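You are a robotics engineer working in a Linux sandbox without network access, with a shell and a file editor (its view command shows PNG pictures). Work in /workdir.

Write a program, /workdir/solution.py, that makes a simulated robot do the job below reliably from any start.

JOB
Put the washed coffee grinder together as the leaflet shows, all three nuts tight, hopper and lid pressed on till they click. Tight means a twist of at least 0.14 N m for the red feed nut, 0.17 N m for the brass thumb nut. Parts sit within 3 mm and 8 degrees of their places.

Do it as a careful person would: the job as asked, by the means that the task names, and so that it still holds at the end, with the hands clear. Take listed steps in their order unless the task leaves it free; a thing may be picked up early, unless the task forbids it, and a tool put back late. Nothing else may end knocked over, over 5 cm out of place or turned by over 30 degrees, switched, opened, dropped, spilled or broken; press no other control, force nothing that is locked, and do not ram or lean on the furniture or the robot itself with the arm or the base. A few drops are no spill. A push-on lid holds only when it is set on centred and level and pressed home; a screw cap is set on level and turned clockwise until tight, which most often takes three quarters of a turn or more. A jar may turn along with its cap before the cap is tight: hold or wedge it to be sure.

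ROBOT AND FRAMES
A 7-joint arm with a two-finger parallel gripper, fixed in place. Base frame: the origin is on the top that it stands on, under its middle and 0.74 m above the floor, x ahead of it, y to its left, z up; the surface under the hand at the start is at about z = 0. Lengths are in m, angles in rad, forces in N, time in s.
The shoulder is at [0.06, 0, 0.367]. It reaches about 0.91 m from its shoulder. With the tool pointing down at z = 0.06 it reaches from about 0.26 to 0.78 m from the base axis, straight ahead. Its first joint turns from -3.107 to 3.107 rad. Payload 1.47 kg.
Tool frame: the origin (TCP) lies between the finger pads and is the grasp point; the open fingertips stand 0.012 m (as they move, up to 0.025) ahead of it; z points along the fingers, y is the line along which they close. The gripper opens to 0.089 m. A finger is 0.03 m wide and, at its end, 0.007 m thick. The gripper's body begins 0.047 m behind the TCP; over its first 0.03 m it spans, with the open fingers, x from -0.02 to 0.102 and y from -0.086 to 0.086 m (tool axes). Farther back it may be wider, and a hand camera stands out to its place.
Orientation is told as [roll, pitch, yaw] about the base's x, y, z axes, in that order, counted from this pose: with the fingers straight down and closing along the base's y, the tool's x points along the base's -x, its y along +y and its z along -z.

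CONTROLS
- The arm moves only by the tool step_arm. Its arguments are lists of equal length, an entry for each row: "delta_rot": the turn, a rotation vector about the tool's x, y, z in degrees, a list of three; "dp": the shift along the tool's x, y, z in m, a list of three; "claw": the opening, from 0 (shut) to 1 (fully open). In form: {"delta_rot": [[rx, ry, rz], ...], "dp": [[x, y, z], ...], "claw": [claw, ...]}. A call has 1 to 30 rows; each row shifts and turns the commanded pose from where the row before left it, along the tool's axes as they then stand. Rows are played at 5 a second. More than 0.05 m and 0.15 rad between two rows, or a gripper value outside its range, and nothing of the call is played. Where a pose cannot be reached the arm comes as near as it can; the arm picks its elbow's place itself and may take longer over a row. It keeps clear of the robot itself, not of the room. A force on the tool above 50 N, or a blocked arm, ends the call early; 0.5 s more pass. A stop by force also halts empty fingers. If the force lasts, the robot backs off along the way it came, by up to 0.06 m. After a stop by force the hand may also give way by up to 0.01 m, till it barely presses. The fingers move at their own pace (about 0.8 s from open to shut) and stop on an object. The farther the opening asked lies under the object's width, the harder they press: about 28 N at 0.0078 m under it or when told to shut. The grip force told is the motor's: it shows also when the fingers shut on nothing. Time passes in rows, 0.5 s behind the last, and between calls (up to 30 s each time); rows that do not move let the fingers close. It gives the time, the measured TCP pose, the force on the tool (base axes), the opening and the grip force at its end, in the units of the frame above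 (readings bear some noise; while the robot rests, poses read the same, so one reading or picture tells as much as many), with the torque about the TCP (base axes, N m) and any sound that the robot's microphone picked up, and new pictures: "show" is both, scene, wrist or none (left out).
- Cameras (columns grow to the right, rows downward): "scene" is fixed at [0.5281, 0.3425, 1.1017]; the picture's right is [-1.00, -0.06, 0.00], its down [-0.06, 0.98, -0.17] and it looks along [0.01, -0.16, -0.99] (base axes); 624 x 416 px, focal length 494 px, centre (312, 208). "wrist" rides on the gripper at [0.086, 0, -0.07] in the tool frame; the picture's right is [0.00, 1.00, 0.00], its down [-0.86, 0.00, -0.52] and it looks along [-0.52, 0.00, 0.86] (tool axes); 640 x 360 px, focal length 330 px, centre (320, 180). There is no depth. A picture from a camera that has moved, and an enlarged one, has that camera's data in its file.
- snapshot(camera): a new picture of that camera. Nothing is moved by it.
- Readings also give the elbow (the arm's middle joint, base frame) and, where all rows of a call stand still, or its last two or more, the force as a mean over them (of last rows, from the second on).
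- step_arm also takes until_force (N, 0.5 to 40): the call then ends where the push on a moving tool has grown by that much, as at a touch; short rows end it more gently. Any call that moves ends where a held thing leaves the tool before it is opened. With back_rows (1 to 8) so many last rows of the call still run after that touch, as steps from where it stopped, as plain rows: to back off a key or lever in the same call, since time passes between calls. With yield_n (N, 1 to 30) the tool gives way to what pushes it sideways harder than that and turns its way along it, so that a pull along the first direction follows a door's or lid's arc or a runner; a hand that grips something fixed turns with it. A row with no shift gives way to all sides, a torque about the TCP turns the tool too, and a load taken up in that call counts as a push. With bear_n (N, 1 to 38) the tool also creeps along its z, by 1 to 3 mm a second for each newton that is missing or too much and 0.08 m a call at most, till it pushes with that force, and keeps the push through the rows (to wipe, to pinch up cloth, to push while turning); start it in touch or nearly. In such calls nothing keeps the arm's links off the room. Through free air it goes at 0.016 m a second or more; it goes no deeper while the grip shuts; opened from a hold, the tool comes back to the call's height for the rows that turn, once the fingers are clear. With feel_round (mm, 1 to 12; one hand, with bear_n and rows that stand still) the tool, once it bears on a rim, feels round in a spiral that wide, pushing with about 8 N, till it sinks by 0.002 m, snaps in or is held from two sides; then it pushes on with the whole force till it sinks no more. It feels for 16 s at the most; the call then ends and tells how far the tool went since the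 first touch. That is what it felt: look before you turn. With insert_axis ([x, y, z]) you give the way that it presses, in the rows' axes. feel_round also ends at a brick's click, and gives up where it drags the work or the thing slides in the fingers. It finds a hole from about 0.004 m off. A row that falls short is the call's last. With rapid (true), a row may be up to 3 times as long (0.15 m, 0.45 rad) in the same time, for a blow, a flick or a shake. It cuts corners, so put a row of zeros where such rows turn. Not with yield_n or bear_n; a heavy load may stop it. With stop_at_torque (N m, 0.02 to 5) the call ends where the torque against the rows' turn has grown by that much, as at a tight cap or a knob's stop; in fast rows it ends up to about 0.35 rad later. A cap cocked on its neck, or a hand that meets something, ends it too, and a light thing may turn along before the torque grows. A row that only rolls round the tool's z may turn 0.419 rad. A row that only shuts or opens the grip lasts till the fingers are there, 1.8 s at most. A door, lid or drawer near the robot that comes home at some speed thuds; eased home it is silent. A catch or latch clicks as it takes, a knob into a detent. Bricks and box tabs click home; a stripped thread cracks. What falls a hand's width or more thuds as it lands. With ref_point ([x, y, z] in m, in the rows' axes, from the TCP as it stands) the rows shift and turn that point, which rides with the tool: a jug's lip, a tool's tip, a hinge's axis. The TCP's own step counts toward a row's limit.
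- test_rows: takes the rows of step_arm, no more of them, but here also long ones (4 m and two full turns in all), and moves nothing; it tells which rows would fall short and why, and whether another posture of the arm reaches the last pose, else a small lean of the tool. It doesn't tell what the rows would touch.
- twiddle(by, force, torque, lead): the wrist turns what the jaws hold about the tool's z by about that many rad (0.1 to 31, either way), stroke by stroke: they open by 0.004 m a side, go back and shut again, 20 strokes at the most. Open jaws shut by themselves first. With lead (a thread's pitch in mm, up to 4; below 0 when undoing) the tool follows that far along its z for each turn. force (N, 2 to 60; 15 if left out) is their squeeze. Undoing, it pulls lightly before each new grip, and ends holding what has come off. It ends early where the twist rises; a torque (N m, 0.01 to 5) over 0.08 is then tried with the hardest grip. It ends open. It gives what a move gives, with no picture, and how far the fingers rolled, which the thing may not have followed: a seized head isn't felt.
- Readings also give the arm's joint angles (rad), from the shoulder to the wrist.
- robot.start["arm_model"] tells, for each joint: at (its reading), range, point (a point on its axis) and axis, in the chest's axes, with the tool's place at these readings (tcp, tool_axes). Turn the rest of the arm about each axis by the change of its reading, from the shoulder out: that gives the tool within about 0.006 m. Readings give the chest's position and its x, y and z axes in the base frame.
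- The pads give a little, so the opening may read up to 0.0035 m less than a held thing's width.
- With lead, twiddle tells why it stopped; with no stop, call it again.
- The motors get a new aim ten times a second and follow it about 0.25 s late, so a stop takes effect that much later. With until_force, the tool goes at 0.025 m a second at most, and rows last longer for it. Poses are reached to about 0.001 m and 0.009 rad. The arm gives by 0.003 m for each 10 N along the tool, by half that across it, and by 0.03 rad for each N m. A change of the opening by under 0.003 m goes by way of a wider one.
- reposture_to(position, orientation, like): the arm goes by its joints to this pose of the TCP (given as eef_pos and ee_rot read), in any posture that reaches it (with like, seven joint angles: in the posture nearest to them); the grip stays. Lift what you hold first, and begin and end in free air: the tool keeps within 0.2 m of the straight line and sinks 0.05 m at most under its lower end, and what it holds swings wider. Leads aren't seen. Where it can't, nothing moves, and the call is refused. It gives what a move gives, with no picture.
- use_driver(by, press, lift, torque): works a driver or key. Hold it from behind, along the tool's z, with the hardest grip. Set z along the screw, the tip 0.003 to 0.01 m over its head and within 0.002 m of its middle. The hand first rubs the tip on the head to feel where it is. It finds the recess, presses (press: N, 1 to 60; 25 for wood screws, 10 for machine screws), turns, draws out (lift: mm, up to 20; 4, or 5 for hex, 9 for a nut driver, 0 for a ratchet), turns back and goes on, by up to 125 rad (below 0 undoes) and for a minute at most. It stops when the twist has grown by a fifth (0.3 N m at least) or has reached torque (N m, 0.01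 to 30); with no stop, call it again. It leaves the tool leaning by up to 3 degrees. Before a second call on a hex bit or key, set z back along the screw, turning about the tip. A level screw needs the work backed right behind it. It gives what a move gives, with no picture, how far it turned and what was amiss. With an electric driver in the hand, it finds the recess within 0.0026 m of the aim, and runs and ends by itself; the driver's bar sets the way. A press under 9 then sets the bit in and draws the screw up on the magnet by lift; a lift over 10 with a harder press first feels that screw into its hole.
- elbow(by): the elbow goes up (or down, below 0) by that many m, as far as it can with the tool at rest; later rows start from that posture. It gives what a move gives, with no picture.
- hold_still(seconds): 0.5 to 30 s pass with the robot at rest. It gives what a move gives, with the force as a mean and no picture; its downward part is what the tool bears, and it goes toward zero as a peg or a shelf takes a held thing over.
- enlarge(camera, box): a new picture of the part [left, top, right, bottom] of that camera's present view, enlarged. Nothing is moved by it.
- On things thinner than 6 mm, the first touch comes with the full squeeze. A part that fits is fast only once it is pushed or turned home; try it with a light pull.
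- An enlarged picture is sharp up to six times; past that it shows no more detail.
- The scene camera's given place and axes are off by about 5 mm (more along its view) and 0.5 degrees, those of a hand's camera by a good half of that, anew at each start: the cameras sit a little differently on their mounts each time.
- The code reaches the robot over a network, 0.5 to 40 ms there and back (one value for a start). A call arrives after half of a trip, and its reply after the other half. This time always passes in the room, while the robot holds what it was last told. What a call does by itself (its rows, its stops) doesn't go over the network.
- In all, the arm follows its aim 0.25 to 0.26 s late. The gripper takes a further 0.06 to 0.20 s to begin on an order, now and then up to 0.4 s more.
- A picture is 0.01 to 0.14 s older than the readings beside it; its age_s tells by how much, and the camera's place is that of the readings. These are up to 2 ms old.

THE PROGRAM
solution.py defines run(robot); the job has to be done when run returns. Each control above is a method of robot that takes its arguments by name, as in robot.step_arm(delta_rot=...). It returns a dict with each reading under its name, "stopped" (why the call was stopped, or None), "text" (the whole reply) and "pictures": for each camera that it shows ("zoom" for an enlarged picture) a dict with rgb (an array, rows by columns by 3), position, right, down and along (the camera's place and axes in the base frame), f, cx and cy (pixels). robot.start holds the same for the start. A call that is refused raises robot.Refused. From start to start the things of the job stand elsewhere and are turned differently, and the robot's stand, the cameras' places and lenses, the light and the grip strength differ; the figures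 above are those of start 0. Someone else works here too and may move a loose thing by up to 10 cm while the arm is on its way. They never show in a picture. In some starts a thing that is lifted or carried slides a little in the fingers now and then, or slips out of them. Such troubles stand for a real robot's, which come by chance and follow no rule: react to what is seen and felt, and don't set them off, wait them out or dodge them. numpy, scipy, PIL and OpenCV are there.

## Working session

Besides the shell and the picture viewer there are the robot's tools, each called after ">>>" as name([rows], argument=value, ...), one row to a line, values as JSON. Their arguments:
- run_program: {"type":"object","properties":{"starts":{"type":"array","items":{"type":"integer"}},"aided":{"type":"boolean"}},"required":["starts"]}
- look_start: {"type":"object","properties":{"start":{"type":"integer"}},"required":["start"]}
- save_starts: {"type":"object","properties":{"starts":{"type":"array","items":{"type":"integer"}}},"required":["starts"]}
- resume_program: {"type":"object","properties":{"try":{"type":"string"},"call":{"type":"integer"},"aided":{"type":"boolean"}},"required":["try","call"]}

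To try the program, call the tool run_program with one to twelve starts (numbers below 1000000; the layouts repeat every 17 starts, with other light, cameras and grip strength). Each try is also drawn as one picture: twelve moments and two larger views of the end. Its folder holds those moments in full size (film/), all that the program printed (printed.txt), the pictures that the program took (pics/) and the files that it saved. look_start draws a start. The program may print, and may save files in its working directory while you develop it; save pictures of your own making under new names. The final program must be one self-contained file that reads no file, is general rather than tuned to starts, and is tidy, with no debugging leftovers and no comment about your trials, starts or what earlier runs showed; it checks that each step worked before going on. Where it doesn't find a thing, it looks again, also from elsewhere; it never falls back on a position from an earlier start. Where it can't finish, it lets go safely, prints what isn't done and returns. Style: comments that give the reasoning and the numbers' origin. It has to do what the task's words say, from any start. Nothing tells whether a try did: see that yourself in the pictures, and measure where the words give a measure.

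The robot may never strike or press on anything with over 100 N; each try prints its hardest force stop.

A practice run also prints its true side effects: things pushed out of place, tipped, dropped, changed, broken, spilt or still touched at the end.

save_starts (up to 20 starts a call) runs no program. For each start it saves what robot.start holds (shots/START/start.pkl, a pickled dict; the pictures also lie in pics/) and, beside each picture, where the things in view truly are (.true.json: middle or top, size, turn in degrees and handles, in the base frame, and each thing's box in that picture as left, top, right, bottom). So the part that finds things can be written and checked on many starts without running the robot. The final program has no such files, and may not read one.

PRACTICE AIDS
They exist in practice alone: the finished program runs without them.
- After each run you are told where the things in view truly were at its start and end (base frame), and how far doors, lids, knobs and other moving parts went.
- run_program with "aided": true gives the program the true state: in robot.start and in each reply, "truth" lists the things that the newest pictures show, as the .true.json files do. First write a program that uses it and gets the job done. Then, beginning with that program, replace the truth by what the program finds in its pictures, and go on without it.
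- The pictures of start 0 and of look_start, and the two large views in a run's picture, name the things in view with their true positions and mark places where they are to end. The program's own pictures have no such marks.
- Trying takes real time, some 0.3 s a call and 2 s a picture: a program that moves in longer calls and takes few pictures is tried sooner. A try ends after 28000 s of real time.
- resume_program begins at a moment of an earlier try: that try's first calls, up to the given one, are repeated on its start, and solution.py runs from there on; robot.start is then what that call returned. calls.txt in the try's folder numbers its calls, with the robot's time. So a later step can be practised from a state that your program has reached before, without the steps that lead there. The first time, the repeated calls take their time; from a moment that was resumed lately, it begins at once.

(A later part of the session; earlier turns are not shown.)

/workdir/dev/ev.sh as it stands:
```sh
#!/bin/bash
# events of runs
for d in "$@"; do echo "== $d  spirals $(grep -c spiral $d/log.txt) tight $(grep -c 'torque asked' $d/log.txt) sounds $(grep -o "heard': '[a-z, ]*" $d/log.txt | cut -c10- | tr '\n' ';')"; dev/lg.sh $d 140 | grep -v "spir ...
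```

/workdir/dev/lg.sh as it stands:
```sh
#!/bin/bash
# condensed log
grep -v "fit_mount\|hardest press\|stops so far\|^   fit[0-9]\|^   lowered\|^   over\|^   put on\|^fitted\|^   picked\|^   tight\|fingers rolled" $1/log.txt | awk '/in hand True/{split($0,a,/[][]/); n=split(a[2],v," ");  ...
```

>>> run_program(starts=[203,204,205,206,207,208,209,210,211,212,213,214])

```text
start 203: the program ran to its end; ended at 1375 s after 1536 calls; force stops 0; side effects: none; picture: runs/036_start203/film.png
truly, at the start (base frame, m): grinder base middle [0.501, 0.122, 0.068], turned -177.0 degrees; grounds sweeper middle [0.618, 0.303, 0.01], turned 11.0 degrees; cone burr middle [0.594, 0.233, 0.009], turned 106.0 degrees; spacer sleeve middle [0.756, 0.265, 0.01], turned 77.0 degrees; spacer sleeve middle [0.613, 0.053, 0.01], turned -118.0 degrees; burr carrier middle [0.716, 0.183, 0.017], turned -168.0 degrees; ring burr middle [0.859, 0.185, 0.011], turned -126.0 degrees; throat plate middle [0.749, 0.081, 0.011], turned -167.0 degrees; orange scale ring middle [0.457, -0.039, 0.007], turned 175.0 degrees; grounds chute middle [0.342, 0.19, 0.016], turned 79.0 degrees; red feed nut middle [0.622, -0.048, 0.01], turned 153.0 degrees; brass thumb nut middle [0.408, 0.227, 0.008], turned 151.0 degrees; brass thumb nut middle [0.387, 0.312, 0.008], turned 44.0 degrees; bean hopper middle [0.34, 0.116, 0.034], turned -157.0 degrees; grinder lid middle [0.198, 0.091, 0.013], turned -173.0 degrees; leaflet middle [0.756, -0.219, 0.133], turned -180.0 degrees
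truly, at the end (base frame, m): grinder base middle [0.501, 0.122, 0.068], turned -177.0 degrees; spacer sleeve middle [0.442, 0.117, 0.08], turned 64.0 degrees; burr carrier middle [0.501, 0.12, 0.099], turned -177.0 degrees; ring burr middle [0.5, 0.12, 0.105], turned -178.0 degrees; throat plate middle [0.5, 0.119, 0.137], turned -177.0 degrees; orange scale ring middle [0.457, -0.039, 0.007], turned 175.0 degrees; grounds chute middle [0.497, 0.187, 0.054], turned -177.0 degrees; red feed nut middle [0.501, 0.12, 0.117], turned 154.0 degrees; brass thumb nut middle [0.408, 0.227, 0.008], turned 151.0 degrees; brass thumb nut middle [0.387, 0.312, 0.008], turned 44.0 degrees; bean hopper middle [0.34, 0.116, 0.034], turned -157.0 degrees; grinder lid middle [0.198, 0.091, 0.013], turned -173.0 degrees

start 204: the program ran to its end; ended at 1314 s after 731 calls; force stops 0; side effects: none; picture: runs/036_start204/film.png
truly, at the start (base frame, m): grinder base middle [0.371, 0.076, 0.068], turned 91.0 degrees; grounds sweeper middle [0.544, 0.2, 0.01], turned 5.0 degrees; cone burr middle [0.615, 0.178, 0.009], turned -43.0 degrees; spacer sleeve middle [0.458, 0.223, 0.01], turned -65.0 degrees; spacer sleeve middle [0.366, 0.218, 0.01], turned -15.0 degrees; burr carrier middle [0.507, 0.041, 0.017], turned 107.0 degrees; ring burr middle [0.842, 0.0, 0.011], turned 112.0 degrees; throat plate middle [0.681, 0.007, 0.011], turned 109.0 degrees; orange scale ring middle [0.444, -0.115, 0.007], turned -146.0 degrees; grounds chute middle [0.409, -0.041, 0.016], turned 111.0 degrees; red feed nut middle [0.691, 0.17, 0.01], turned 111.0 degrees; brass thumb nut middle [0.219, 0.128, 0.008], turned -148.0 degrees; brass thumb nut middle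 [0.204, -0.045, 0.008], turned 1.0 degrees; bean hopper middle [0.203, 0.299, 0.034], turned -81.0 degrees; grinder lid middle [0.294, 0.217, 0.013], turned -6.0 degrees; leaflet middle [0.733, -0.214, 0.133], turned -176.0 degrees
truly, at the end (base frame, m): grinder base middle [0.371, 0.076, 0.068], turned 91.0 degrees; spacer sleeve middle [0.371, 0.015, 0.08], turned -44.0 degrees; burr carrier middle [0.37, 0.076, 0.099], turned -90.0 degrees; throat plate middle [0.37, 0.075, 0.127], turned 90.0 degrees; orange scale ring middle [0.37, 0.076, 0.129], turned -116.0 degrees; grounds chute middle [0.437, 0.076, 0.054], turned 91.0 degrees; brass thumb nut middle [0.37, 0.016, 0.13], turned -125.0 degrees; brass thumb nut middle [0.369, 0.136, 0.13], turned 83.0 degrees; bean hopper middle [0.37, 0.075, 0.162], turned -125.0 degrees; grinder lid middle [0.37, 0.075, 0.202], turned -50.0 degrees

start 205: the program ran to its end; ended at 1238 s after 651 calls; force stops 0; side effects: none; picture: runs/036_start205/film.png
truly, at the start (base frame, m): grinder base middle [0.408, -0.287, 0.068], turned -140.0 degrees; grounds sweeper middle [0.275, -0.402, 0.01], turned 87.0 degrees; cone burr middle [0.542, -0.234, 0.009], turned -140.0 degrees; spacer sleeve middle [0.498, -0.2, 0.01], turned -111.0 degrees; spacer sleeve middle [0.198, -0.226, 0.01], turned -80.0 degrees; burr carrier middle [0.568, -0.367, 0.017], turned -105.0 degrees; ring burr middle [0.683, -0.473, 0.011], turned 11.0 degrees; throat plate middle [0.524, -0.51, 0.011], turned 136.0 degrees; orange scale ring middle [0.271, -0.252, 0.007], turned 174.0 degrees; grounds chute middle [0.209, 0.013, 0.016], turned 16.0 degrees; red feed nut middle [0.613, -0.264, 0.01],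 turned -42.0 degrees; brass thumb nut middle [0.479, -0.084, 0.008], turned 79.0 degrees; brass thumb nut middle [0.3, 0.02, 0.008], turned 147.0 degrees; bean hopper middle [0.353, -0.182, 0.034], turned 48.0 degrees; grinder lid middle [0.394, -0.053, 0.013], turned -2.0 degrees
truly, at the end (base frame, m): grinder base middle [0.408, -0.287, 0.068], turned -140.0 degrees; spacer sleeve middle [0.363, -0.327, 0.08], turned -40.0 degrees; burr carrier middle [0.408, -0.288, 0.099], turned 40.0 degrees; throat plate middle [0.409, -0.288, 0.127], turned -140.0 degrees; orange scale ring middle [0.409, -0.288, 0.129], turned -56.0 degrees; grounds chute middle [0.365, -0.237, 0.054], turned -140.0 degrees; brass thumb nut middle [0.455, -0.25, 0.13], turned 112.0 degrees; brass thumb nut middle [0.363, -0.327, 0.13], turned 137.0 degrees; bean hopper middle [0.409, -0.288, 0.162], turned 120.0 degrees; grinder lid middle [0.409, -0.288, 0.202], turned -23.0 degrees

start 206: the program ran to its end; ended at 1210 s after 620 calls; force stops 0; side effects: none; picture: runs/036_start206/film.png
truly, at the start (base frame, m): grinder base middle [0.338, -0.27, 0.068], turned 42.0 degrees; grounds sweeper middle [0.538, -0.063, 0.01], turned -21.0 degrees; cone burr middle [0.504, -0.163, 0.009], turned -174.0 degrees; spacer sleeve middle [0.603, -0.085, 0.01], turned 101.0 degrees; spacer sleeve middle [0.65, -0.16, 0.01], turned -117.0 degrees; burr carrier middle [0.606, -0.264, 0.017], turned -37.0 degrees; ring burr middle [0.676, -0.408, 0.011], turned 12.0 degrees; throat plate middle [0.776, -0.311, 0.011], turned -45.0 degrees; orange scale ring middle [0.367, -0.008, 0.007], turned -167.0 degrees; grounds chute middle [0.303, 0.055, 0.016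], turned 18.0 degrees; red feed nut middle [0.664, -0.221, 0.01], turned 144.0 degrees; brass thumb nut middle [0.382, -0.1, 0.008], turned -63.0 degrees; brass thumb nut middle [0.42, 0.108, 0.008], turned -116.0 degrees; bean hopper middle [0.5, 0.036, 0.034], turned 40.0 degrees; grinder lid middle [0.192, 0.17, 0.013], turned -117.0 degrees
truly, at the end (base frame, m): grinder base middle [0.338, -0.27, 0.068], turned 42.0 degrees; spacer sleeve middle [0.292, -0.309, 0.08], turned 98.0 degrees; spacer sleeve middle [0.381, -0.229, 0.08], turned -120.0 degrees; burr carrier middle [0.336, -0.269, 0.099], turned 42.0 degrees; ring burr middle [0.335, -0.269, 0.105], turned 42.0 degrees; throat plate middle [0.337, -0.269, 0.127], turned -138.0 degrees; orange scale ring middle [0.337, -0.269, 0.129], turned 145.0 degrees; grounds chute middle [0.381, -0.319, 0.054], turned 42.0 degrees; brass thumb nut middle [0.292, -0.309, 0.13], turned -179.0 degrees; brass thumb nut middle [0.381, -0.229, 0.13], turned -98.0 degrees; bean hopper middle [0.337, -0.269, 0.162], turned -17.0 degrees; grinder lid middle [0.337, -0.269, 0.202], turned -180.0 degrees

start 207: the program ran to its end; ended at 1266 s after 655 calls; force stops 0; side effects: none; picture: runs/036_start207/film.png
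truly, at the start (base frame, m): grinder base middle [0.421, 0.311, 0.068], turned 60.0 degrees; grounds sweeper middle [0.642, 0.339, 0.01], turned -3.0 degrees; cone burr middle [0.522, 0.168, 0.009], turned -171.0 degrees; spacer sleeve middle [0.549, 0.275, 0.01], turned 117.0 degrees; spacer sleeve middle [0.136, 0.278, 0.01], turned -174.0 degrees; burr carrier middle [0.696, 0.173, 0.017], turned 122.0 degrees; ring burr middle [0.863, 0.14, 0.011], turned 169.0 degrees; throat plate middle [0.432, 0.121, 0.011], turned 65.0 degrees; orange scale ring middle [0.238, 0.26, 0.007], turned -3.0 degrees; grounds chute middle [0.279, 0.154, 0.016], turned 149.0 degrees; red feed nut middle [0.775, 0.334, 0.01], turned -50.0 degrees; brass thumb nut middle [0.207, 0.336, 0.008], turned -68.0 degrees; brass thumb nut middle [0.287, 0.07, 0.008], turned 159.0 degrees; bean hopper middle [-0.008, 0.329, 0.034], turned -165.0 degrees; grinder lid middle [0.096, 0.353, 0.013], turned -167.0 degrees
truly, at the end (base frame, m): grinder base middle [0.421, 0.311, 0.068], turned 60.0 degrees; spacer sleeve middle [0.45, 0.364, 0.08], turned -175.0 degrees; burr carrier middle [0.42, 0.312, 0.099], turned -120.0 degrees; ring burr middle [0.421, 0.312, 0.105], turned -120.0 degrees; throat plate middle [0.42, 0.311, 0.127], turned 60.0 degrees; orange scale ring middle [0.42, 0.312, 0.129], turned -18.0 degrees; grounds chute middle [0.478, 0.278, 0.054], turned 60.0 degrees; brass thumb nut middle [0.39, 0.26, 0.13], turned -83.0 degrees; brass thumb nut middle [0.45, 0.364, 0.13], turned -169.0 degrees; bean hopper middle [0.42, 0.311, 0.162], turned 134.0 degrees; grinder lid middle [0.42, 0.311, 0.202], turned 147.0 degrees

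start 208: the program ran to its end; ended at 1368 s after 773 calls; force stops 0; side effects: none; picture: runs/036_start208/film.png
truly, at the start (base frame, m): grinder base middle [0.339, -0.092, 0.068], turned 104.0 degrees; grounds sweeper middle [0.396, -0.247, 0.01], turned 108.0 degrees; cone burr middle [0.577, -0.086, 0.009], turned 33.0 degrees; spacer sleeve middle [0.365, 0.077, 0.01], turned 135.0 degrees; spacer sleeve middle [0.179, -0.041, 0.01], turned -81.0 degrees; burr carrier middle [0.57, -0.228, 0.017], turned 129.0 degrees; ring burr middle [0.469, -0.329, 0.011], turned 149.0 degrees; throat plate middle [0.638, -0.385, 0.011], turned 24.0 degrees; orange scale ring middle [0.532, 0.025, 0.007], turned 41.0 degrees; grounds chute middle [0.249, 0.198, 0.016], turned -27.0 degrees; red feed nut middle [0.662, -0.224, 0.01], turned 175.0 degrees; bean hopper middle [0.417, 0.152, 0.034], turned -173.0 degrees; grinder lid middle [0.292, 0.134, 0.013], turned 80.0 degrees
truly, at the end (base frame, m): grinder base middle [0.339, -0.092, 0.068], turned 104.0 degrees; spacer sleeve middle [0.323, -0.035, 0.08], turned 104.0 degrees; burr carrier middle [0.337, -0.093, 0.099], turned 104.0 degrees; throat plate middle [0.338, -0.092, 0.127], turned 104.0 degrees; orange scale ring middle [0.337, -0.093, 0.129], turned 26.0 degrees; grounds chute middle [0.402, -0.077, 0.054], turned 104.0 degrees; brass thumb nut middle [0.323, -0.034, 0.13], turned 164.0 degrees; brass thumb nut middle [0.352, -0.151, 0.13], turned 112.0 degrees; bean hopper middle [0.338, -0.092, 0.162], turned 141.0 degrees; grinder lid middle [0.338, -0.092, 0.202], turned 34.0 degrees

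start 209: the program ran to its end; ended at 1261 s after 613 calls; force stops 0; side effects: none; picture: runs/036_start209/film.png
truly, at the start (base frame, m): grinder base middle [0.403, -0.266, 0.068], turned 137.0 degrees; grounds sweeper middle [0.716, -0.311, 0.01], turned 154.0 degrees; cone burr middle [0.487, -0.201, 0.009], turned 85.0 degrees; spacer sleeve middle [0.459, 0.056, 0.01], turned -123.0 degrees; spacer sleeve middle [0.511, -0.248, 0.01], turned 105.0 degrees; burr carrier middle [0.62, -0.2, 0.017], turned 157.0 degrees; ring burr middle [0.673, -0.461, 0.011], turned 169.0 degrees; throat plate middle [0.58, -0.374, 0.011], turned -59.0 degrees; orange scale ring middle [0.357, -0.012, 0.007], turned -11.0 degrees; grounds chute middle [0.276, -0.169, 0.016], turned -138.0 degrees; red feed nut middle [0.804, -0.324, 0.01], turned -39.0 degrees; brass thumb nut middle [0.442, -0.115, 0.008], turned -54.0 degrees; brass thumb nut middle [0.187, 0.159, 0.008], turned -65.0 degrees; bean hopper middle [0.572, -0.051, 0.034], turned 44.0 degrees; grinder lid middle [0.284, 0.144, 0.013], turned 11.0 degrees
truly, at the end (base frame, m): grinder base middle [0.403, -0.266, 0.068], turned 137.0 degrees; burr carrier middle [0.403, -0.267, 0.099], turned 137.0 degrees; throat plate middle [0.403, -0.267, 0.127], turned -43.0 degrees; orange scale ring middle [0.403, -0.267, 0.129], turned -53.0 degrees; grounds chute middle [0.447, -0.218, 0.054], turned 137.0 degrees; brass thumb nut middle [0.447, -0.308, 0.13], turned -101.0 degrees; brass thumb nut middle [0.358, -0.227, 0.13], turned -126.0 degrees; bean hopper middle [0.403, -0.267, 0.162], turned 2.0 degrees; grinder lid middle [0.403, -0.267, 0.202], turned -60.0 degrees

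start 210: the program ran to its end; ended at 1180 s after 604 calls; force stops 0; side effects: none; picture: runs/036_start210/film.png
truly, at the start (base frame, m): grinder base middle [0.147, -0.396, 0.068], turned 88.0 degrees; grounds sweeper middle [0.343, -0.48, 0.01], turned 78.0 degrees; cone burr middle [0.067, -0.519, 0.009], turned 143.0 degrees; spacer sleeve middle [0.242, -0.487, 0.01], turned 36.0 degrees; burr carrier middle [0.243, -0.743, 0.017], turned 99.0 degrees; ring burr middle [0.284, -0.603, 0.011], turned 66.0 degrees; throat plate middle [0.142, -0.76, 0.011], turned -105.0 degrees; orange scale ring middle [0.025, -0.367, 0.007], turned -158.0 degrees; grounds chute middle [0.35, -0.357, 0.016], turned -107.0 degrees; red feed nut middle [0.343, -0.746, 0.01], turned 14.0 degrees; brass thumb nut middle [0.373, -0.248, 0.008], turned -124.0 degrees; brass thumb nut middle [0.258, 0.052, 0.008], turned 159.0 degrees; bean hopper middle [0.33, -0.031, 0.034], turned 42.0 degrees; grinder lid middle [0.18, -0.228, 0.013], turned -51.0 degrees
truly, at the end (base frame, m): grinder base middle [0.147, -0.396, 0.068], turned 88.0 degrees; burr carrier middle [0.145, -0.395, 0.099], turned 88.0 degrees; throat plate middle [0.146, -0.396, 0.127], turned -92.0 degrees; orange scale ring middle [0.145, -0.396, 0.129], turned -39.0 degrees; grounds chute middle [0.212, -0.398, 0.054], turned 88.0 degrees; brass thumb nut middle [0.143, -0.456, 0.13], turned 171.0 degrees; brass thumb nut middle [0.147, -0.336, 0.13], turned 28.0 degrees; bean hopper middle [0.146, -0.396, 0.162], turned -35.0 degrees; grinder lid middle [0.146, -0.396, 0.202], turned -67.0 degrees

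start 211: the program ran to its end; ended at 1174 s after 632 calls; force stops 0; side effects: none; picture: runs/036_start211/film.png
truly, at the start (base frame, m): grinder base middle [0.348, -0.339, 0.068], turned 134.0 degrees; grounds sweeper middle [0.387, -0.222, 0.01], turned -1.0 degrees; cone burr middle [0.601, -0.542, 0.009], turned -149.0 degrees; spacer sleeve middle [0.235, 0.06, 0.01], turned 4.0 degrees; burr carrier middle [0.589, -0.376, 0.017], turned -59.0 degrees; ring burr middle [0.582, -0.626, 0.011], turned -24.0 degrees; throat plate middle [0.466, -0.511, 0.011], turned 130.0 degrees; orange scale ring middle [0.465, -0.171, 0.007], turned 14.0 degrees; grounds chute middle [0.084, -0.22, 0.016], turned 114.0 degrees; red feed nut middle [0.454, -0.262, 0.01], turned -89.0 degrees; brass thumb nut middle [0.394, -0.131, 0.008], turned 79.0 degrees; brass thumb nut middle [0.324, -0.102, 0.008], turned -142.0 degrees; bean hopper middle [0.258, -0.461, 0.034], turned -153.0 degrees; grinder lid middle [0.192, -0.277, 0.013], turned 157.0 degrees
truly, at the end (base frame, m): grinder base middle [0.348, -0.339, 0.068], turned 134.0 degrees; burr carrier middle [0.347, -0.34, 0.099], turned -46.0 degrees; throat plate middle [0.347, -0.34, 0.127], turned 134.0 degrees; orange scale ring middle [0.347, -0.341, 0.129], turned -2.0 degrees; grounds chute middle [0.395, -0.294, 0.054], turned 134.0 degrees; brass thumb nut middle [0.388, -0.383, 0.13], turned 28.0 degrees; brass thumb nut middle [0.305, -0.297, 0.13], turned 165.0 degrees; bean hopper middle [0.347, -0.34, 0.162], turned -139.0 degrees; grinder lid middle [0.347, -0.34, 0.202], turned 166.0 degrees

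start 212: the program ran to its end; ended at 1253 s after 642 calls; force stops 0; side effects: none; picture: runs/036_start212/film.png
truly, at the start (base frame, m): grinder base middle [0.399, -0.184, 0.068], turned 103.0 degrees; grounds sweeper middle [0.744, -0.197, 0.01], turned -47.0 degrees; cone burr middle [0.518, -0.4, 0.009], turned 155.0 degrees; spacer sleeve middle [0.304, 0.184, 0.01], turned -50.0 degrees; spacer sleeve middle [0.245, -0.053, 0.01], turned -43.0 degrees; burr carrier middle [0.625, -0.132, 0.017], turned -150.0 degrees; ring burr middle [0.812, -0.272, 0.011], turned 178.0 degrees; throat plate middle [0.574, -0.321, 0.011], turned -42.0 degrees; orange scale ring middle [0.352, 0.082, 0.007], turned 29.0 degrees; grounds chute middle [0.335, -0.006, 0.016], turned -105.0 degrees; red feed nut middle [0.673, -0.225, 0.01], turned -165.0 degrees; brass thumb nut middle [0.17, 0.281, 0.008], turned -37.0 degrees; brass thumb nut middle [0.548, -0.049, 0.008], turned 177.0 degrees; bean hopper middle [0.263, 0.147, 0.034], turned 38.0 degrees; grinder lid middle [0.463, 0.004, 0.013], turned 178.0 degrees; leaflet middle [0.417, -0.515, 0.133], turned 138.0 degrees
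truly, at the end (base frame, m): grinder base middle [0.399, -0.184, 0.068], turned 103.0 degrees; spacer sleeve middle [0.385, -0.126, 0.08], turned -111.0 degrees; burr carrier middle [0.398, -0.185, 0.099], turned 103.0 degrees; throat plate middle [0.398, -0.185, 0.127], turned -77.0 degrees; orange scale ring middle [0.398, -0.185, 0.129], turned -18.0 degrees; grounds chute middle [0.463, -0.17, 0.054], turned 103.0 degrees; brass thumb nut middle [0.384, -0.126, 0.13], turned 119.0 degrees; brass thumb nut middle [0.412, -0.243, 0.13], turned 81.0 degrees; bean hopper middle [0.398, -0.185, 0.162], turned -24.0 degrees; grinder lid middle [0.398, -0.185, 0.203], turned 145.0 degrees

start 213: the program ran to its end; ended at 1473 s after 853 calls; force stops 0; side effects: none; picture: runs/036_start213/film.png
truly, at the start (base frame, m): grinder base middle [0.361, -0.127, 0.068], turned -71.0 degrees; grounds sweeper middle [0.743, -0.179, 0.01], turned -76.0 degrees; cone burr middle [0.601, -0.38, 0.009], turned 44.0 degrees; spacer sleeve middle [0.574, -0.024, 0.01], turned 91.0 degrees; spacer sleeve middle [0.311, 0.237, 0.01], turned 179.0 degrees; burr carrier middle [0.56, -0.111, 0.017], turned -55.0 degrees; ring burr middle [0.76, -0.33, 0.011], turned -5.0 degrees; throat plate middle [0.491, -0.258, 0.011], turned -122.0 degrees; orange scale ring middle [0.233, 0.109, 0.007], turned 116.0 degrees; grounds chute middle [0.279, 0.196, 0.016], turned -133.0 degrees; red feed nut middle [0.711, -0.094, 0.01], turned 13.0 degrees; brass thumb nut middle [0.302, 0.31, 0.008], turned 63.0 degrees; brass thumb nut middle [0.408, 0.187, 0.008], turned -72.0 degrees; bean hopper middle [0.452, 0.003, 0.034], turned -127.0 degrees; grinder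 lid middle [0.372, 0.088, 0.013], turned 110.0 degrees
truly, at the end (base frame, m): grinder base middle [0.361, -0.127, 0.068], turned -71.0 degrees; spacer sleeve middle [0.343, -0.07, 0.08], turned 79.0 degrees; burr carrier middle [0.362, -0.127, 0.099], turned -70.0 degrees; throat plate middle [0.362, -0.126, 0.127], turned -71.0 degrees; orange scale ring middle [0.362, -0.126, 0.129], turned 63.0 degrees; grounds chute middle [0.299, -0.149, 0.054], turned -71.0 degrees; brass thumb nut middle [0.382, -0.183, 0.13], turned -73.0 degrees; brass thumb nut middle [0.343, -0.07, 0.13], turned 166.0 degrees; bean hopper middle [0.362, -0.126, 0.162], turned -153.0 degrees; grinder lid middle [0.362, -0.126, 0.202], turned 71.0 degrees

start 214: the program ran to its end; ended at 1298 s after 650 calls; force stops 0; side effects: none; picture: runs/036_start214/film.png
truly, at the start (base frame, m): grinder base middle [0.333, -0.26, 0.068], turned -115.0 degrees; grounds sweeper middle [0.677, -0.317, 0.01], turned -155.0 degrees; cone burr middle [0.641, -0.238, 0.009], turned -10.0 degrees; spacer sleeve middle [0.207, -0.202, 0.01], turned -14.0 degrees; spacer sleeve middle [0.57, -0.164, 0.01], turned 137.0 degrees; burr carrier middle [0.552, -0.333, 0.017], turned 126.0 degrees; ring burr middle [0.723, -0.504, 0.011], turned -65.0 degrees; throat plate middle [0.475, -0.399, 0.011], turned 123.0 degrees; orange scale ring middle [0.439, -0.101, 0.007], turned -154.0 degrees; grounds chute middle [0.264, 0.052, 0.016], turned 49.0 degrees; red feed nut middle [0.563, -0.567, 0.01], turned -93.0 degrees; brass thumb nut middle [0.206, -0.127, 0.008], turned -104.0 degrees; brass thumb nut middle [0.272, -0.121, 0.008], turned 131.0 degrees; bean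 hopper middle [0.306, -0.009, 0.034], turned 28.0 degrees; grinder lid middle [0.231, 0.13, 0.013], turned -59.0 degrees
truly, at the end (base frame, m): grinder base middle [0.333, -0.26, 0.068], turned -115.0 degrees; spacer sleeve middle [0.36, -0.206, 0.08], turned -10.0 degrees; spacer sleeve middle [0.309, -0.315, 0.08], turned 97.0 degrees; burr carrier middle [0.335, -0.261, 0.099], turned 65.0 degrees; ring burr middle [0.335, -0.261, 0.105], turned -115.0 degrees; throat plate middle [0.334, -0.261, 0.127], turned 65.0 degrees; orange scale ring middle [0.335, -0.261, 0.129], turned -179.0 degrees; grounds chute middle [0.274, -0.233, 0.054], turned -115.0 degrees; brass thumb nut middle [0.309, -0.315, 0.13], turned 119.0 degrees; brass thumb nut middle [0.36, -0.206, 0.13], turned -5.0 degrees; bean hopper middle [0.334, -0.261, 0.162], turned -12.0 degrees; grinder lid middle [0.334, -0.261, 0.202], turned -127.0 degrees
```

```bash
cd /workdir; dev/ev.sh runs/036_* | cut -c1-170 | head -150
```

```text
== runs/036_start203  spirals 3 tight 1 sounds 
   width 8.5 for 21.0
grounds sweeper: the fingers no longer hold it
     > t123.6 z 127.2 w 8.5 stopped in row 2: the held thing left the tool; the commanded pose is now the measured one 
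   in hand True moved [-0.58 -0.03 -1.5 ] r[ 0.02 -0.9   0.  ]
   in hand True moved [ 2.19 -0.04  2.67] r[-0.11 -0.13 -0.37]
   spiral False 61 (-1.0,-0.5,96.0|0,0,4|-0.02) (-1.0,-0.5,96.0|0,0,4|0.01) (-1.0,-0.5,96.0|0,0,4|0.00) (-1.0,-0.6,96.0|2,0,5|0.08) (-1.0,-0
     > t694.1 z 192.6 w 30.9 stopped in row 11: the held thing left the tool; the commanded pose is now the measured one 
throat plate: it has slipped out of the fingers
throat plate: it is not to be seen on its seat
throat plate: the throat plate is nowhere to be seen
throat plate: the throat plate is nowhere to be seen
throat plate: the throat plate is nowhere to be seen
throat plate: the throat plate is nowhere to be seen
throat plate: the throat plate is nowhere to be seen
throat plate: the throat plate is nowhere to be seen
throat plate: the throat plate is nowhere to be seen
throat plate: the throat plate is nowhere to be seen
stopped: the throat plate would not go on
not done: throat plate, brass thumb nut, brass thumb nut, orange scale ring, bean hopper, grinder lid
== runs/036_start204  spirals 9 tight 3 sounds snap;snap;
   width 24.6 for 37.0
   width 24.6 for 37.0
grounds chute: the fingers did not close on it
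== runs/036_start205  spirals 4 tight 3 sounds snap;snap;
   in hand True moved [-0.28 -0.05  1.03] r[0.06 0.41 0.09]
   in hand True moved [-0.33  0.03  0.97] r[-0.01  0.26 -0.  ]
== runs/036_start206  spirals 1 tight 3 sounds snap;snap;
   MOVED brass thumb nut [ 396.81 -102.31] -> [ 379.14 -106.53] #12
   MOVED grounds chute [319.11  50.13] -> [296.62  54.2 ] #12
   MOVED orange scale ring [381.09 -12.15] -> [363.3  -10.97] #12
   MOVED brass thumb nut [400.34 108.25] -> [420.08 107.39] #53
grounds chute: it is no longer where it was
   MOVED grounds sweeper [521.92 -66.71] -> [537.83 -63.45] #108
   MOVED brass thumb nut [ 361.28 -106.06] -> [382.15 -99.66] #144
   MOVED burr carrier [ 598.53 -262.72] -> [ 565.16 -225.73] #235
   MOVED orange scale ring [345.45 -10.5 ] -> [365.78  -8.47] #450
bean hopper: it is no longer where it was
== runs/036_start207  spirals 4 tight 3 sounds snap;snap;
   in hand True moved [0.04 0.06 0.84] r[-0.22  0.44  0.03]
== runs/036_start208  spirals 9 tight 3 sounds snap;snap;
   in hand True moved [-0.91  0.09  0.88] r[-0.14 -0.28  0.08]
   MOVED burr carrier [ 569.69 -228.43] -> [ 541.69 -153.11] #363
== runs/036_start209  spirals 2 tight 3 sounds snap;snap;
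   OFF #331 [-4.19  2.02 -5.04] 0.008 F [ 0.4 -0.1 -0.1] [-0.64  1.35 -0.    0.82 -0.02  0.67  0.07]
== runs/036_start210  spirals 1 tight 3 sounds snap;snap;
== runs/036_start211  spirals 5 tight 3 sounds snap;snap;
== runs/036_start212  spirals 5 tight 3 sounds snap;snap;
     > t624.4 z 43.0 w 56.3  {'out of reach, approached as far as the arm can': 'row 1 (row 1: the arm is stretched; short by 0.004 m and 0.
== runs/036_start213  spirals 9 tight 3 sounds thud;snap;snap;
grounds chute: it has slipped out of the fingers
     > t237.6 z 118.5 w 18.9 stopped in row 5: the held thing left the tool; the commanded pose is now the measured one 
cone burr: it has slipped out of the fingers
   in hand True moved [-1.72  0.06 -0.69] r[ 0.07 -1.01 -0.  ]
   OFF #354 [-7.03 -0.52 -2.13] 0.006 F [-0.76  0.05  0.38] [-0.21 -0.4  -0.05  2.87 -0.03  0.66 -0.04]
   OFF #740 [ 4.84 -5.93  0.61] 0.007 F [-0.16 -0.72 -0.65] [-0.36 -0.09 -0.05  2.54  0.01  0.9   0.04]
== runs/036_start214  spirals 1 tight 3 sounds snap;snap;
   MOVED brass thumb nut [ 299.3  -123.14] -> [ 271.11 -120.06] #14
   MOVED orange scale ring [ 461.04 -103.51] -> [437.35 -99.37] #14
   MOVED spacer sleeve [ 590.76 -166.8 ] -> [ 570.06 -165.02] #26
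   MOVED throat plate [ 494.46 -398.57] -> [ 475.57 -402.8 ] #26
grounds chute: it is no longer where it was
   in hand True moved [-2.39 -0.14  3.76] r[ 0.01 -8.84 -0.41]
   MOVED brass thumb nut [ 248.69 -121.65] -> [ 272.63 -120.95] #244
   MOVED spacer sleeve [ 547.09 -164.61] -> [ 569.94 -163.46] #294
   MOVED throat plate [ 452.6  -402.39] -> [ 474.43 -398.33] #331
   MOVED orange scale ring [ 414.92 -102.24] -> [ 438.59 -100.98] #537
```

```bash
cd /workdir; sed -n '/fitted: ring burr/,/not to be seen on its seat/p' runs/036_start203/log.txt | cut -c1-900; ls runs/036_start203/*.jpg | tail -3
```

```text
fitted: ring burr
   fit68 measure share 0.83 delta [-0.13 -0.04 -0.  ] r[ 0.   -0.    0.02] 
   fit69 measure share 0.81 delta [-0.01 -0.02 -0.  ] r[ 0.   -0.   -0.02] 
   fit70 fit_in_hand share 0.72 delta [ 0.04  0.01 -0.04] r[-0.05  0.09  0.02] 
   picked throat plate t691 wall 718 #453 p [749.8  81.6 122.3] err [ 0.87  0.18 -0.28] w 43.1 F [ 0.7  0.5 -0.6] tw 0.1 lean -0.0 q7 -0.0
     > t694.1 z 192.6 w 30.9 stopped in row 11: the held thing left the tool; the commanded pose is now the measured one 
throat plate: it has slipped out of the fingers
   recover t694 wall 722 #454 p [501.8 119.7 192.6] err [0. 0. 0.] w 30.9 F [ 0.4 -0.4  0.3] tw -0.2 lean -0.0 q7 0.2
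   fit71 see_on_seat share 0.33 delta [-0.06 -0.16  7.73] r[ 0.11 -0.1   0.36] 
   fit72 see_on_seat share 0.41 delta [-0.07  0.02  7.51] r[0.48 0.49 0.22] 
   fit73 fit_base share 0.54 delta [-0.15 -0.06 -0.  ] r[ 0.   -0.   -0.04] 
   fit74 fit_base share 0.53 delta [ 0. -0. -0.] r[ 0. -0.  0.] 
   base now [501.76 120.29  -0.  ] r[   0.     -0.   -176.34]
   fit75 see_on_seat share 0.29 delta [-0.15 -0.26  9.15] r[ 0.04 -0.01  0.38] 
   fit76 see_on_seat share 0.41 delta [0.09 0.08 7.2 ] r[0.4  0.35 0.33] 
throat plate: it is not to be seen on its seat
runs/036_start203/mask968.jpg
runs/036_start203/mask981.jpg
runs/036_start203/mask996.jpg
```

```bash
cd /workdir; for s in 206 214; do grep -v "fit[0-9]" runs/036_start$s/log.txt | head -18 | cut -c1-200; done; sed -n '/fitted: burr carrier/,/fitted: ring burr/p' runs/036_start203/log.txt | cut -c1-200
```

```text
   MOVED brass thumb nut [ 396.81 -102.31] -> [ 379.14 -106.53] #12
   MOVED grounds chute [319.11  50.13] -> [296.62  54.2 ] #12
   MOVED orange scale ring [381.09 -12.15] -> [363.3  -10.97] #12
   survey t14 wall 46 #12 p [362.  102.6 207.6] err [-0.87  0.49 -0.21] w 88.7 F [-0.3 -0.1 -0.3] tw -0.0 lean 0.3 q7 -0.0
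   base [ 354.34 -269.34   -0.  ] r[ 0.   -0.   41.21] parts 14
   swung to 0.25: 0.22 room 189 err [-0.01  0.15  0.5 ]
   calibrated t66 wall 103 #47 p [ 336.4 -268.5  164.3] err [-0.09  0.37 -0.7 ] w 88.7 F [-0.3 -0.6 -1.1] tw 2.3 lean 0.0 q7 -2.3
   base [ 336.49 -268.87    0.  ] r[ 0.    0.   41.95] mount [ 2.14 -1.39  8.75] r[ 0.4  -0.14  0.3 ] [17.85 -0.47 -0.  ]
   wall [(134.7, 0.271)] leaflet 0.82 [ 488.89 -570.83    0.  ] r[ -0.    -0.   118.17]
   swung to 0.00: 0.04 room 175 err [0.16 0.05 0.22]
   MOVED brass thumb nut [400.34 108.25] -> [420.08 107.39] #53
grounds chute: it is no longer where it was
   recover t78 wall 117 #55 p [283.6  42.1 139.6] err [0.1 0.1 0.1] w 39.9 F [-0.2 -0.5  0.1] tw -1.4 lean -0.2 q7 1.0
   swung to 0.75: 0.71 room 230 err [ 0.1 -0.3  0.4]
   swung to -0.25: -0.21 room 46 err [ 0.04 -0.04  0.26]
   picked grounds chute t126 wall 156 #88 p [298.4  68.8 138.9] err [-0.48  0.44 -0.38] w 27.6 F [0.7 0.  0.6] tw -1.6 lean 0.2 q7 2.1
   swung to 0.75: 0.72 room 218 err [0.22 0.04 0.12]
   in hand True moved [0.11 0.1  0.07] r[-0.24 -0.11 -0.02]
   MOVED brass thumb nut [ 299.3  -123.14] -> [ 271.11 -120.06] #14
   MOVED orange scale ring [ 461.04 -103.51] -> [437.35 -99.37] #14
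   MOVED spacer sleeve [ 590.76 -166.8 ] -> [ 570.06 -165.02] #26
   MOVED throat plate [ 494.46 -398.57] -> [ 475.57 -402.8 ] #26
   survey t27 wall 74 #26 p [368.  -92.6 196.1] err [0.13 0.13 0.17] w 88.9 F [-0.5 -0.6 -0.2] tw 1.3 lean -0.0 q7 -1.2
   base [ 357.56 -261.15   -0.  ] r[   0.     0.  -116.8] parts 14
   swung to 0.25: 0.25 room 203 err [ 0.42 -0.12  0.07]
   calibrated t80 wall 124 #61 p [ 334.1 -260.5  164.8] err [-0.58  0.29 -0.2 ] w 88.9 F [-0.1 -0.4  0.1] tw 2.3 lean -0.0 q7 -2.3
   base [ 334.59 -260.75    0.  ] r[   0.     -0.   -114.98] mount [ 0.16 -1.15  0.08] r[ 0.16 -0.02  0.3 ] [22.97 -0.4  -0.  ]
   wall [(134.0, 0.318)] leaflet 0.86 [ 344.2  -612.98    0.  ] r[ -0.    0.  137.6]
grounds chute: it is no longer where it was
   recover t89 wall 135 #67 p [257.2  34.7 138.6] err [-0.1  0.   0.1] w 40.0 F [ 0.9 -0.4  0. ] tw -0.9 lean -0.3 q7 0.3
   swung to 0.00: -0.02 room 136 err [-0.11 -0.28  0.41]
   swung to 0.25: 0.18 room 207 err [ 0.3   0.15 -0.06]
   swung to 0.00: 0.01 room 137 err [-0.08 -0.14 -0.27]
   picked grounds chute t145 wall 179 #96 p [273.4  43.4 140.9] err [0.32 0.36 0.16] w 27.9 F [-0.3  0.2  0.4] tw -0.9 lean -0.2 q7 0.6
   in hand True moved [-2.39 -0.14  3.76] r[ 0.01 -8.84 -0.41]
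   swung to 0.75: 0.71 room 216 err [-0.08 -0.04  0.16]
fitted: burr carrier
   fit59 measure share 0.85 delta [-0.11 -0.15  0.  ] r[ 0.   -0.   -0.05] 
   fit60 measure share 0.84 delta [-0. -0.  0.] r[ 0.   -0.   -0.04] 
   fit61 fit_in_hand share 0.84 delta [ 0.01 -0.01 -0.01] r[-0.08 -0.03  0.01] 
   picked ring burr t556 wall 550 #338 p [813.  157.6 133.6] err [-0.23 -1.03  1.89] w 45.0 F [-0.2 -0.6 -1.8] tw 0.3 lean 0.6 q7 -0.5
   swung to 0.75: 0.72 room 125 err [-0.03  0.37 -0.51]
   fit62 fit_base share 0.89 delta [-0.35 -0.5  -0.  ] r[-0.   -0.    0.06] 
   fit63 fit_in_hand share 0.80 delta [ 0.01 -0.    0.02] r[ 0.04 -0.12 -0.04] 
   in hand True moved [-0.06 -0.04 -0.07] r[ 0.08 -0.28  0.03]
   over t569 [  0.3   -0.01 129.87] r[  -0.5    -0.3  -179.86] F [ 0.  -0.5 -1.7]
   lowered t574 [-0.94 -0.54 96.07] r[  -0.5    -0.3  -179.86] F [-0.3 -0.4  0. ]
   spiral False 61 (-1.0,-0.5,96.0|0,0,4|-0.02) (-1.0,-0.5,96.0|0,0,4|0.01) (-1.0,-0.5,96.0|0,0,4|0.00) (-1.0,-0.6,96.0|2,0,5|0.08) (-1.0,-0.6,96.0|2,1,5|0.02) (-0.8,-0.7,96.0|0,0,3|-0.04) (-0.8,-0.7,
   fit64 see_on_seat share 0.61 delta [ 0.18 -0.03  4.08] r[ 0.47 -0.39 -1.05] 
   fit65 see_on_seat share 0.79 delta [-0.71  0.14  0.36] r[ 0.28 -1.28 -0.19] 
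   fit66 fit_base share 0.68 delta [ 0.05  0.03 -0.  ] r[ 0.   -0.    0.02] 
   fit67 fit_base share 0.67 delta [ 0.01 -0.   -0.  ] r[ 0. -0. -0.] 
   base now [501.91 120.35  -0.  ] r[   0.     -0.   -176.31]
   put on t672 wall 706 #437 p [512.4  88.6 270.4] err [ 0.52 -0.24  0.13] w 51.2 F [1. 1. 0.] tw -1.4 lean -0.0 q7 1.4
fitted: ring burr
```

```bash
cd /workdir/runs/036_start203; python3 - <<'E'
import cv2,numpy as np,glob
fs=['fit071.jpg','fit072.jpg','fit072b.jpg','fit074.jpg']
ims=[cv2.resize(cv2.imread(f),(800,500)) for f in fs]
cv2.imwrite('/tmp/a.png',np.vstack([np.hstack(ims[:2]),np.hstack(ims[2:])]))
E
grep -n "fit7[7-9]\|fit8" log.txt | cut -c1-150
```

```text
15:   fit8 fit_in_hand share 0.89 delta [ 0.   -0.01  0.02] r[ 0.09 -0.02 -0.07] 
```

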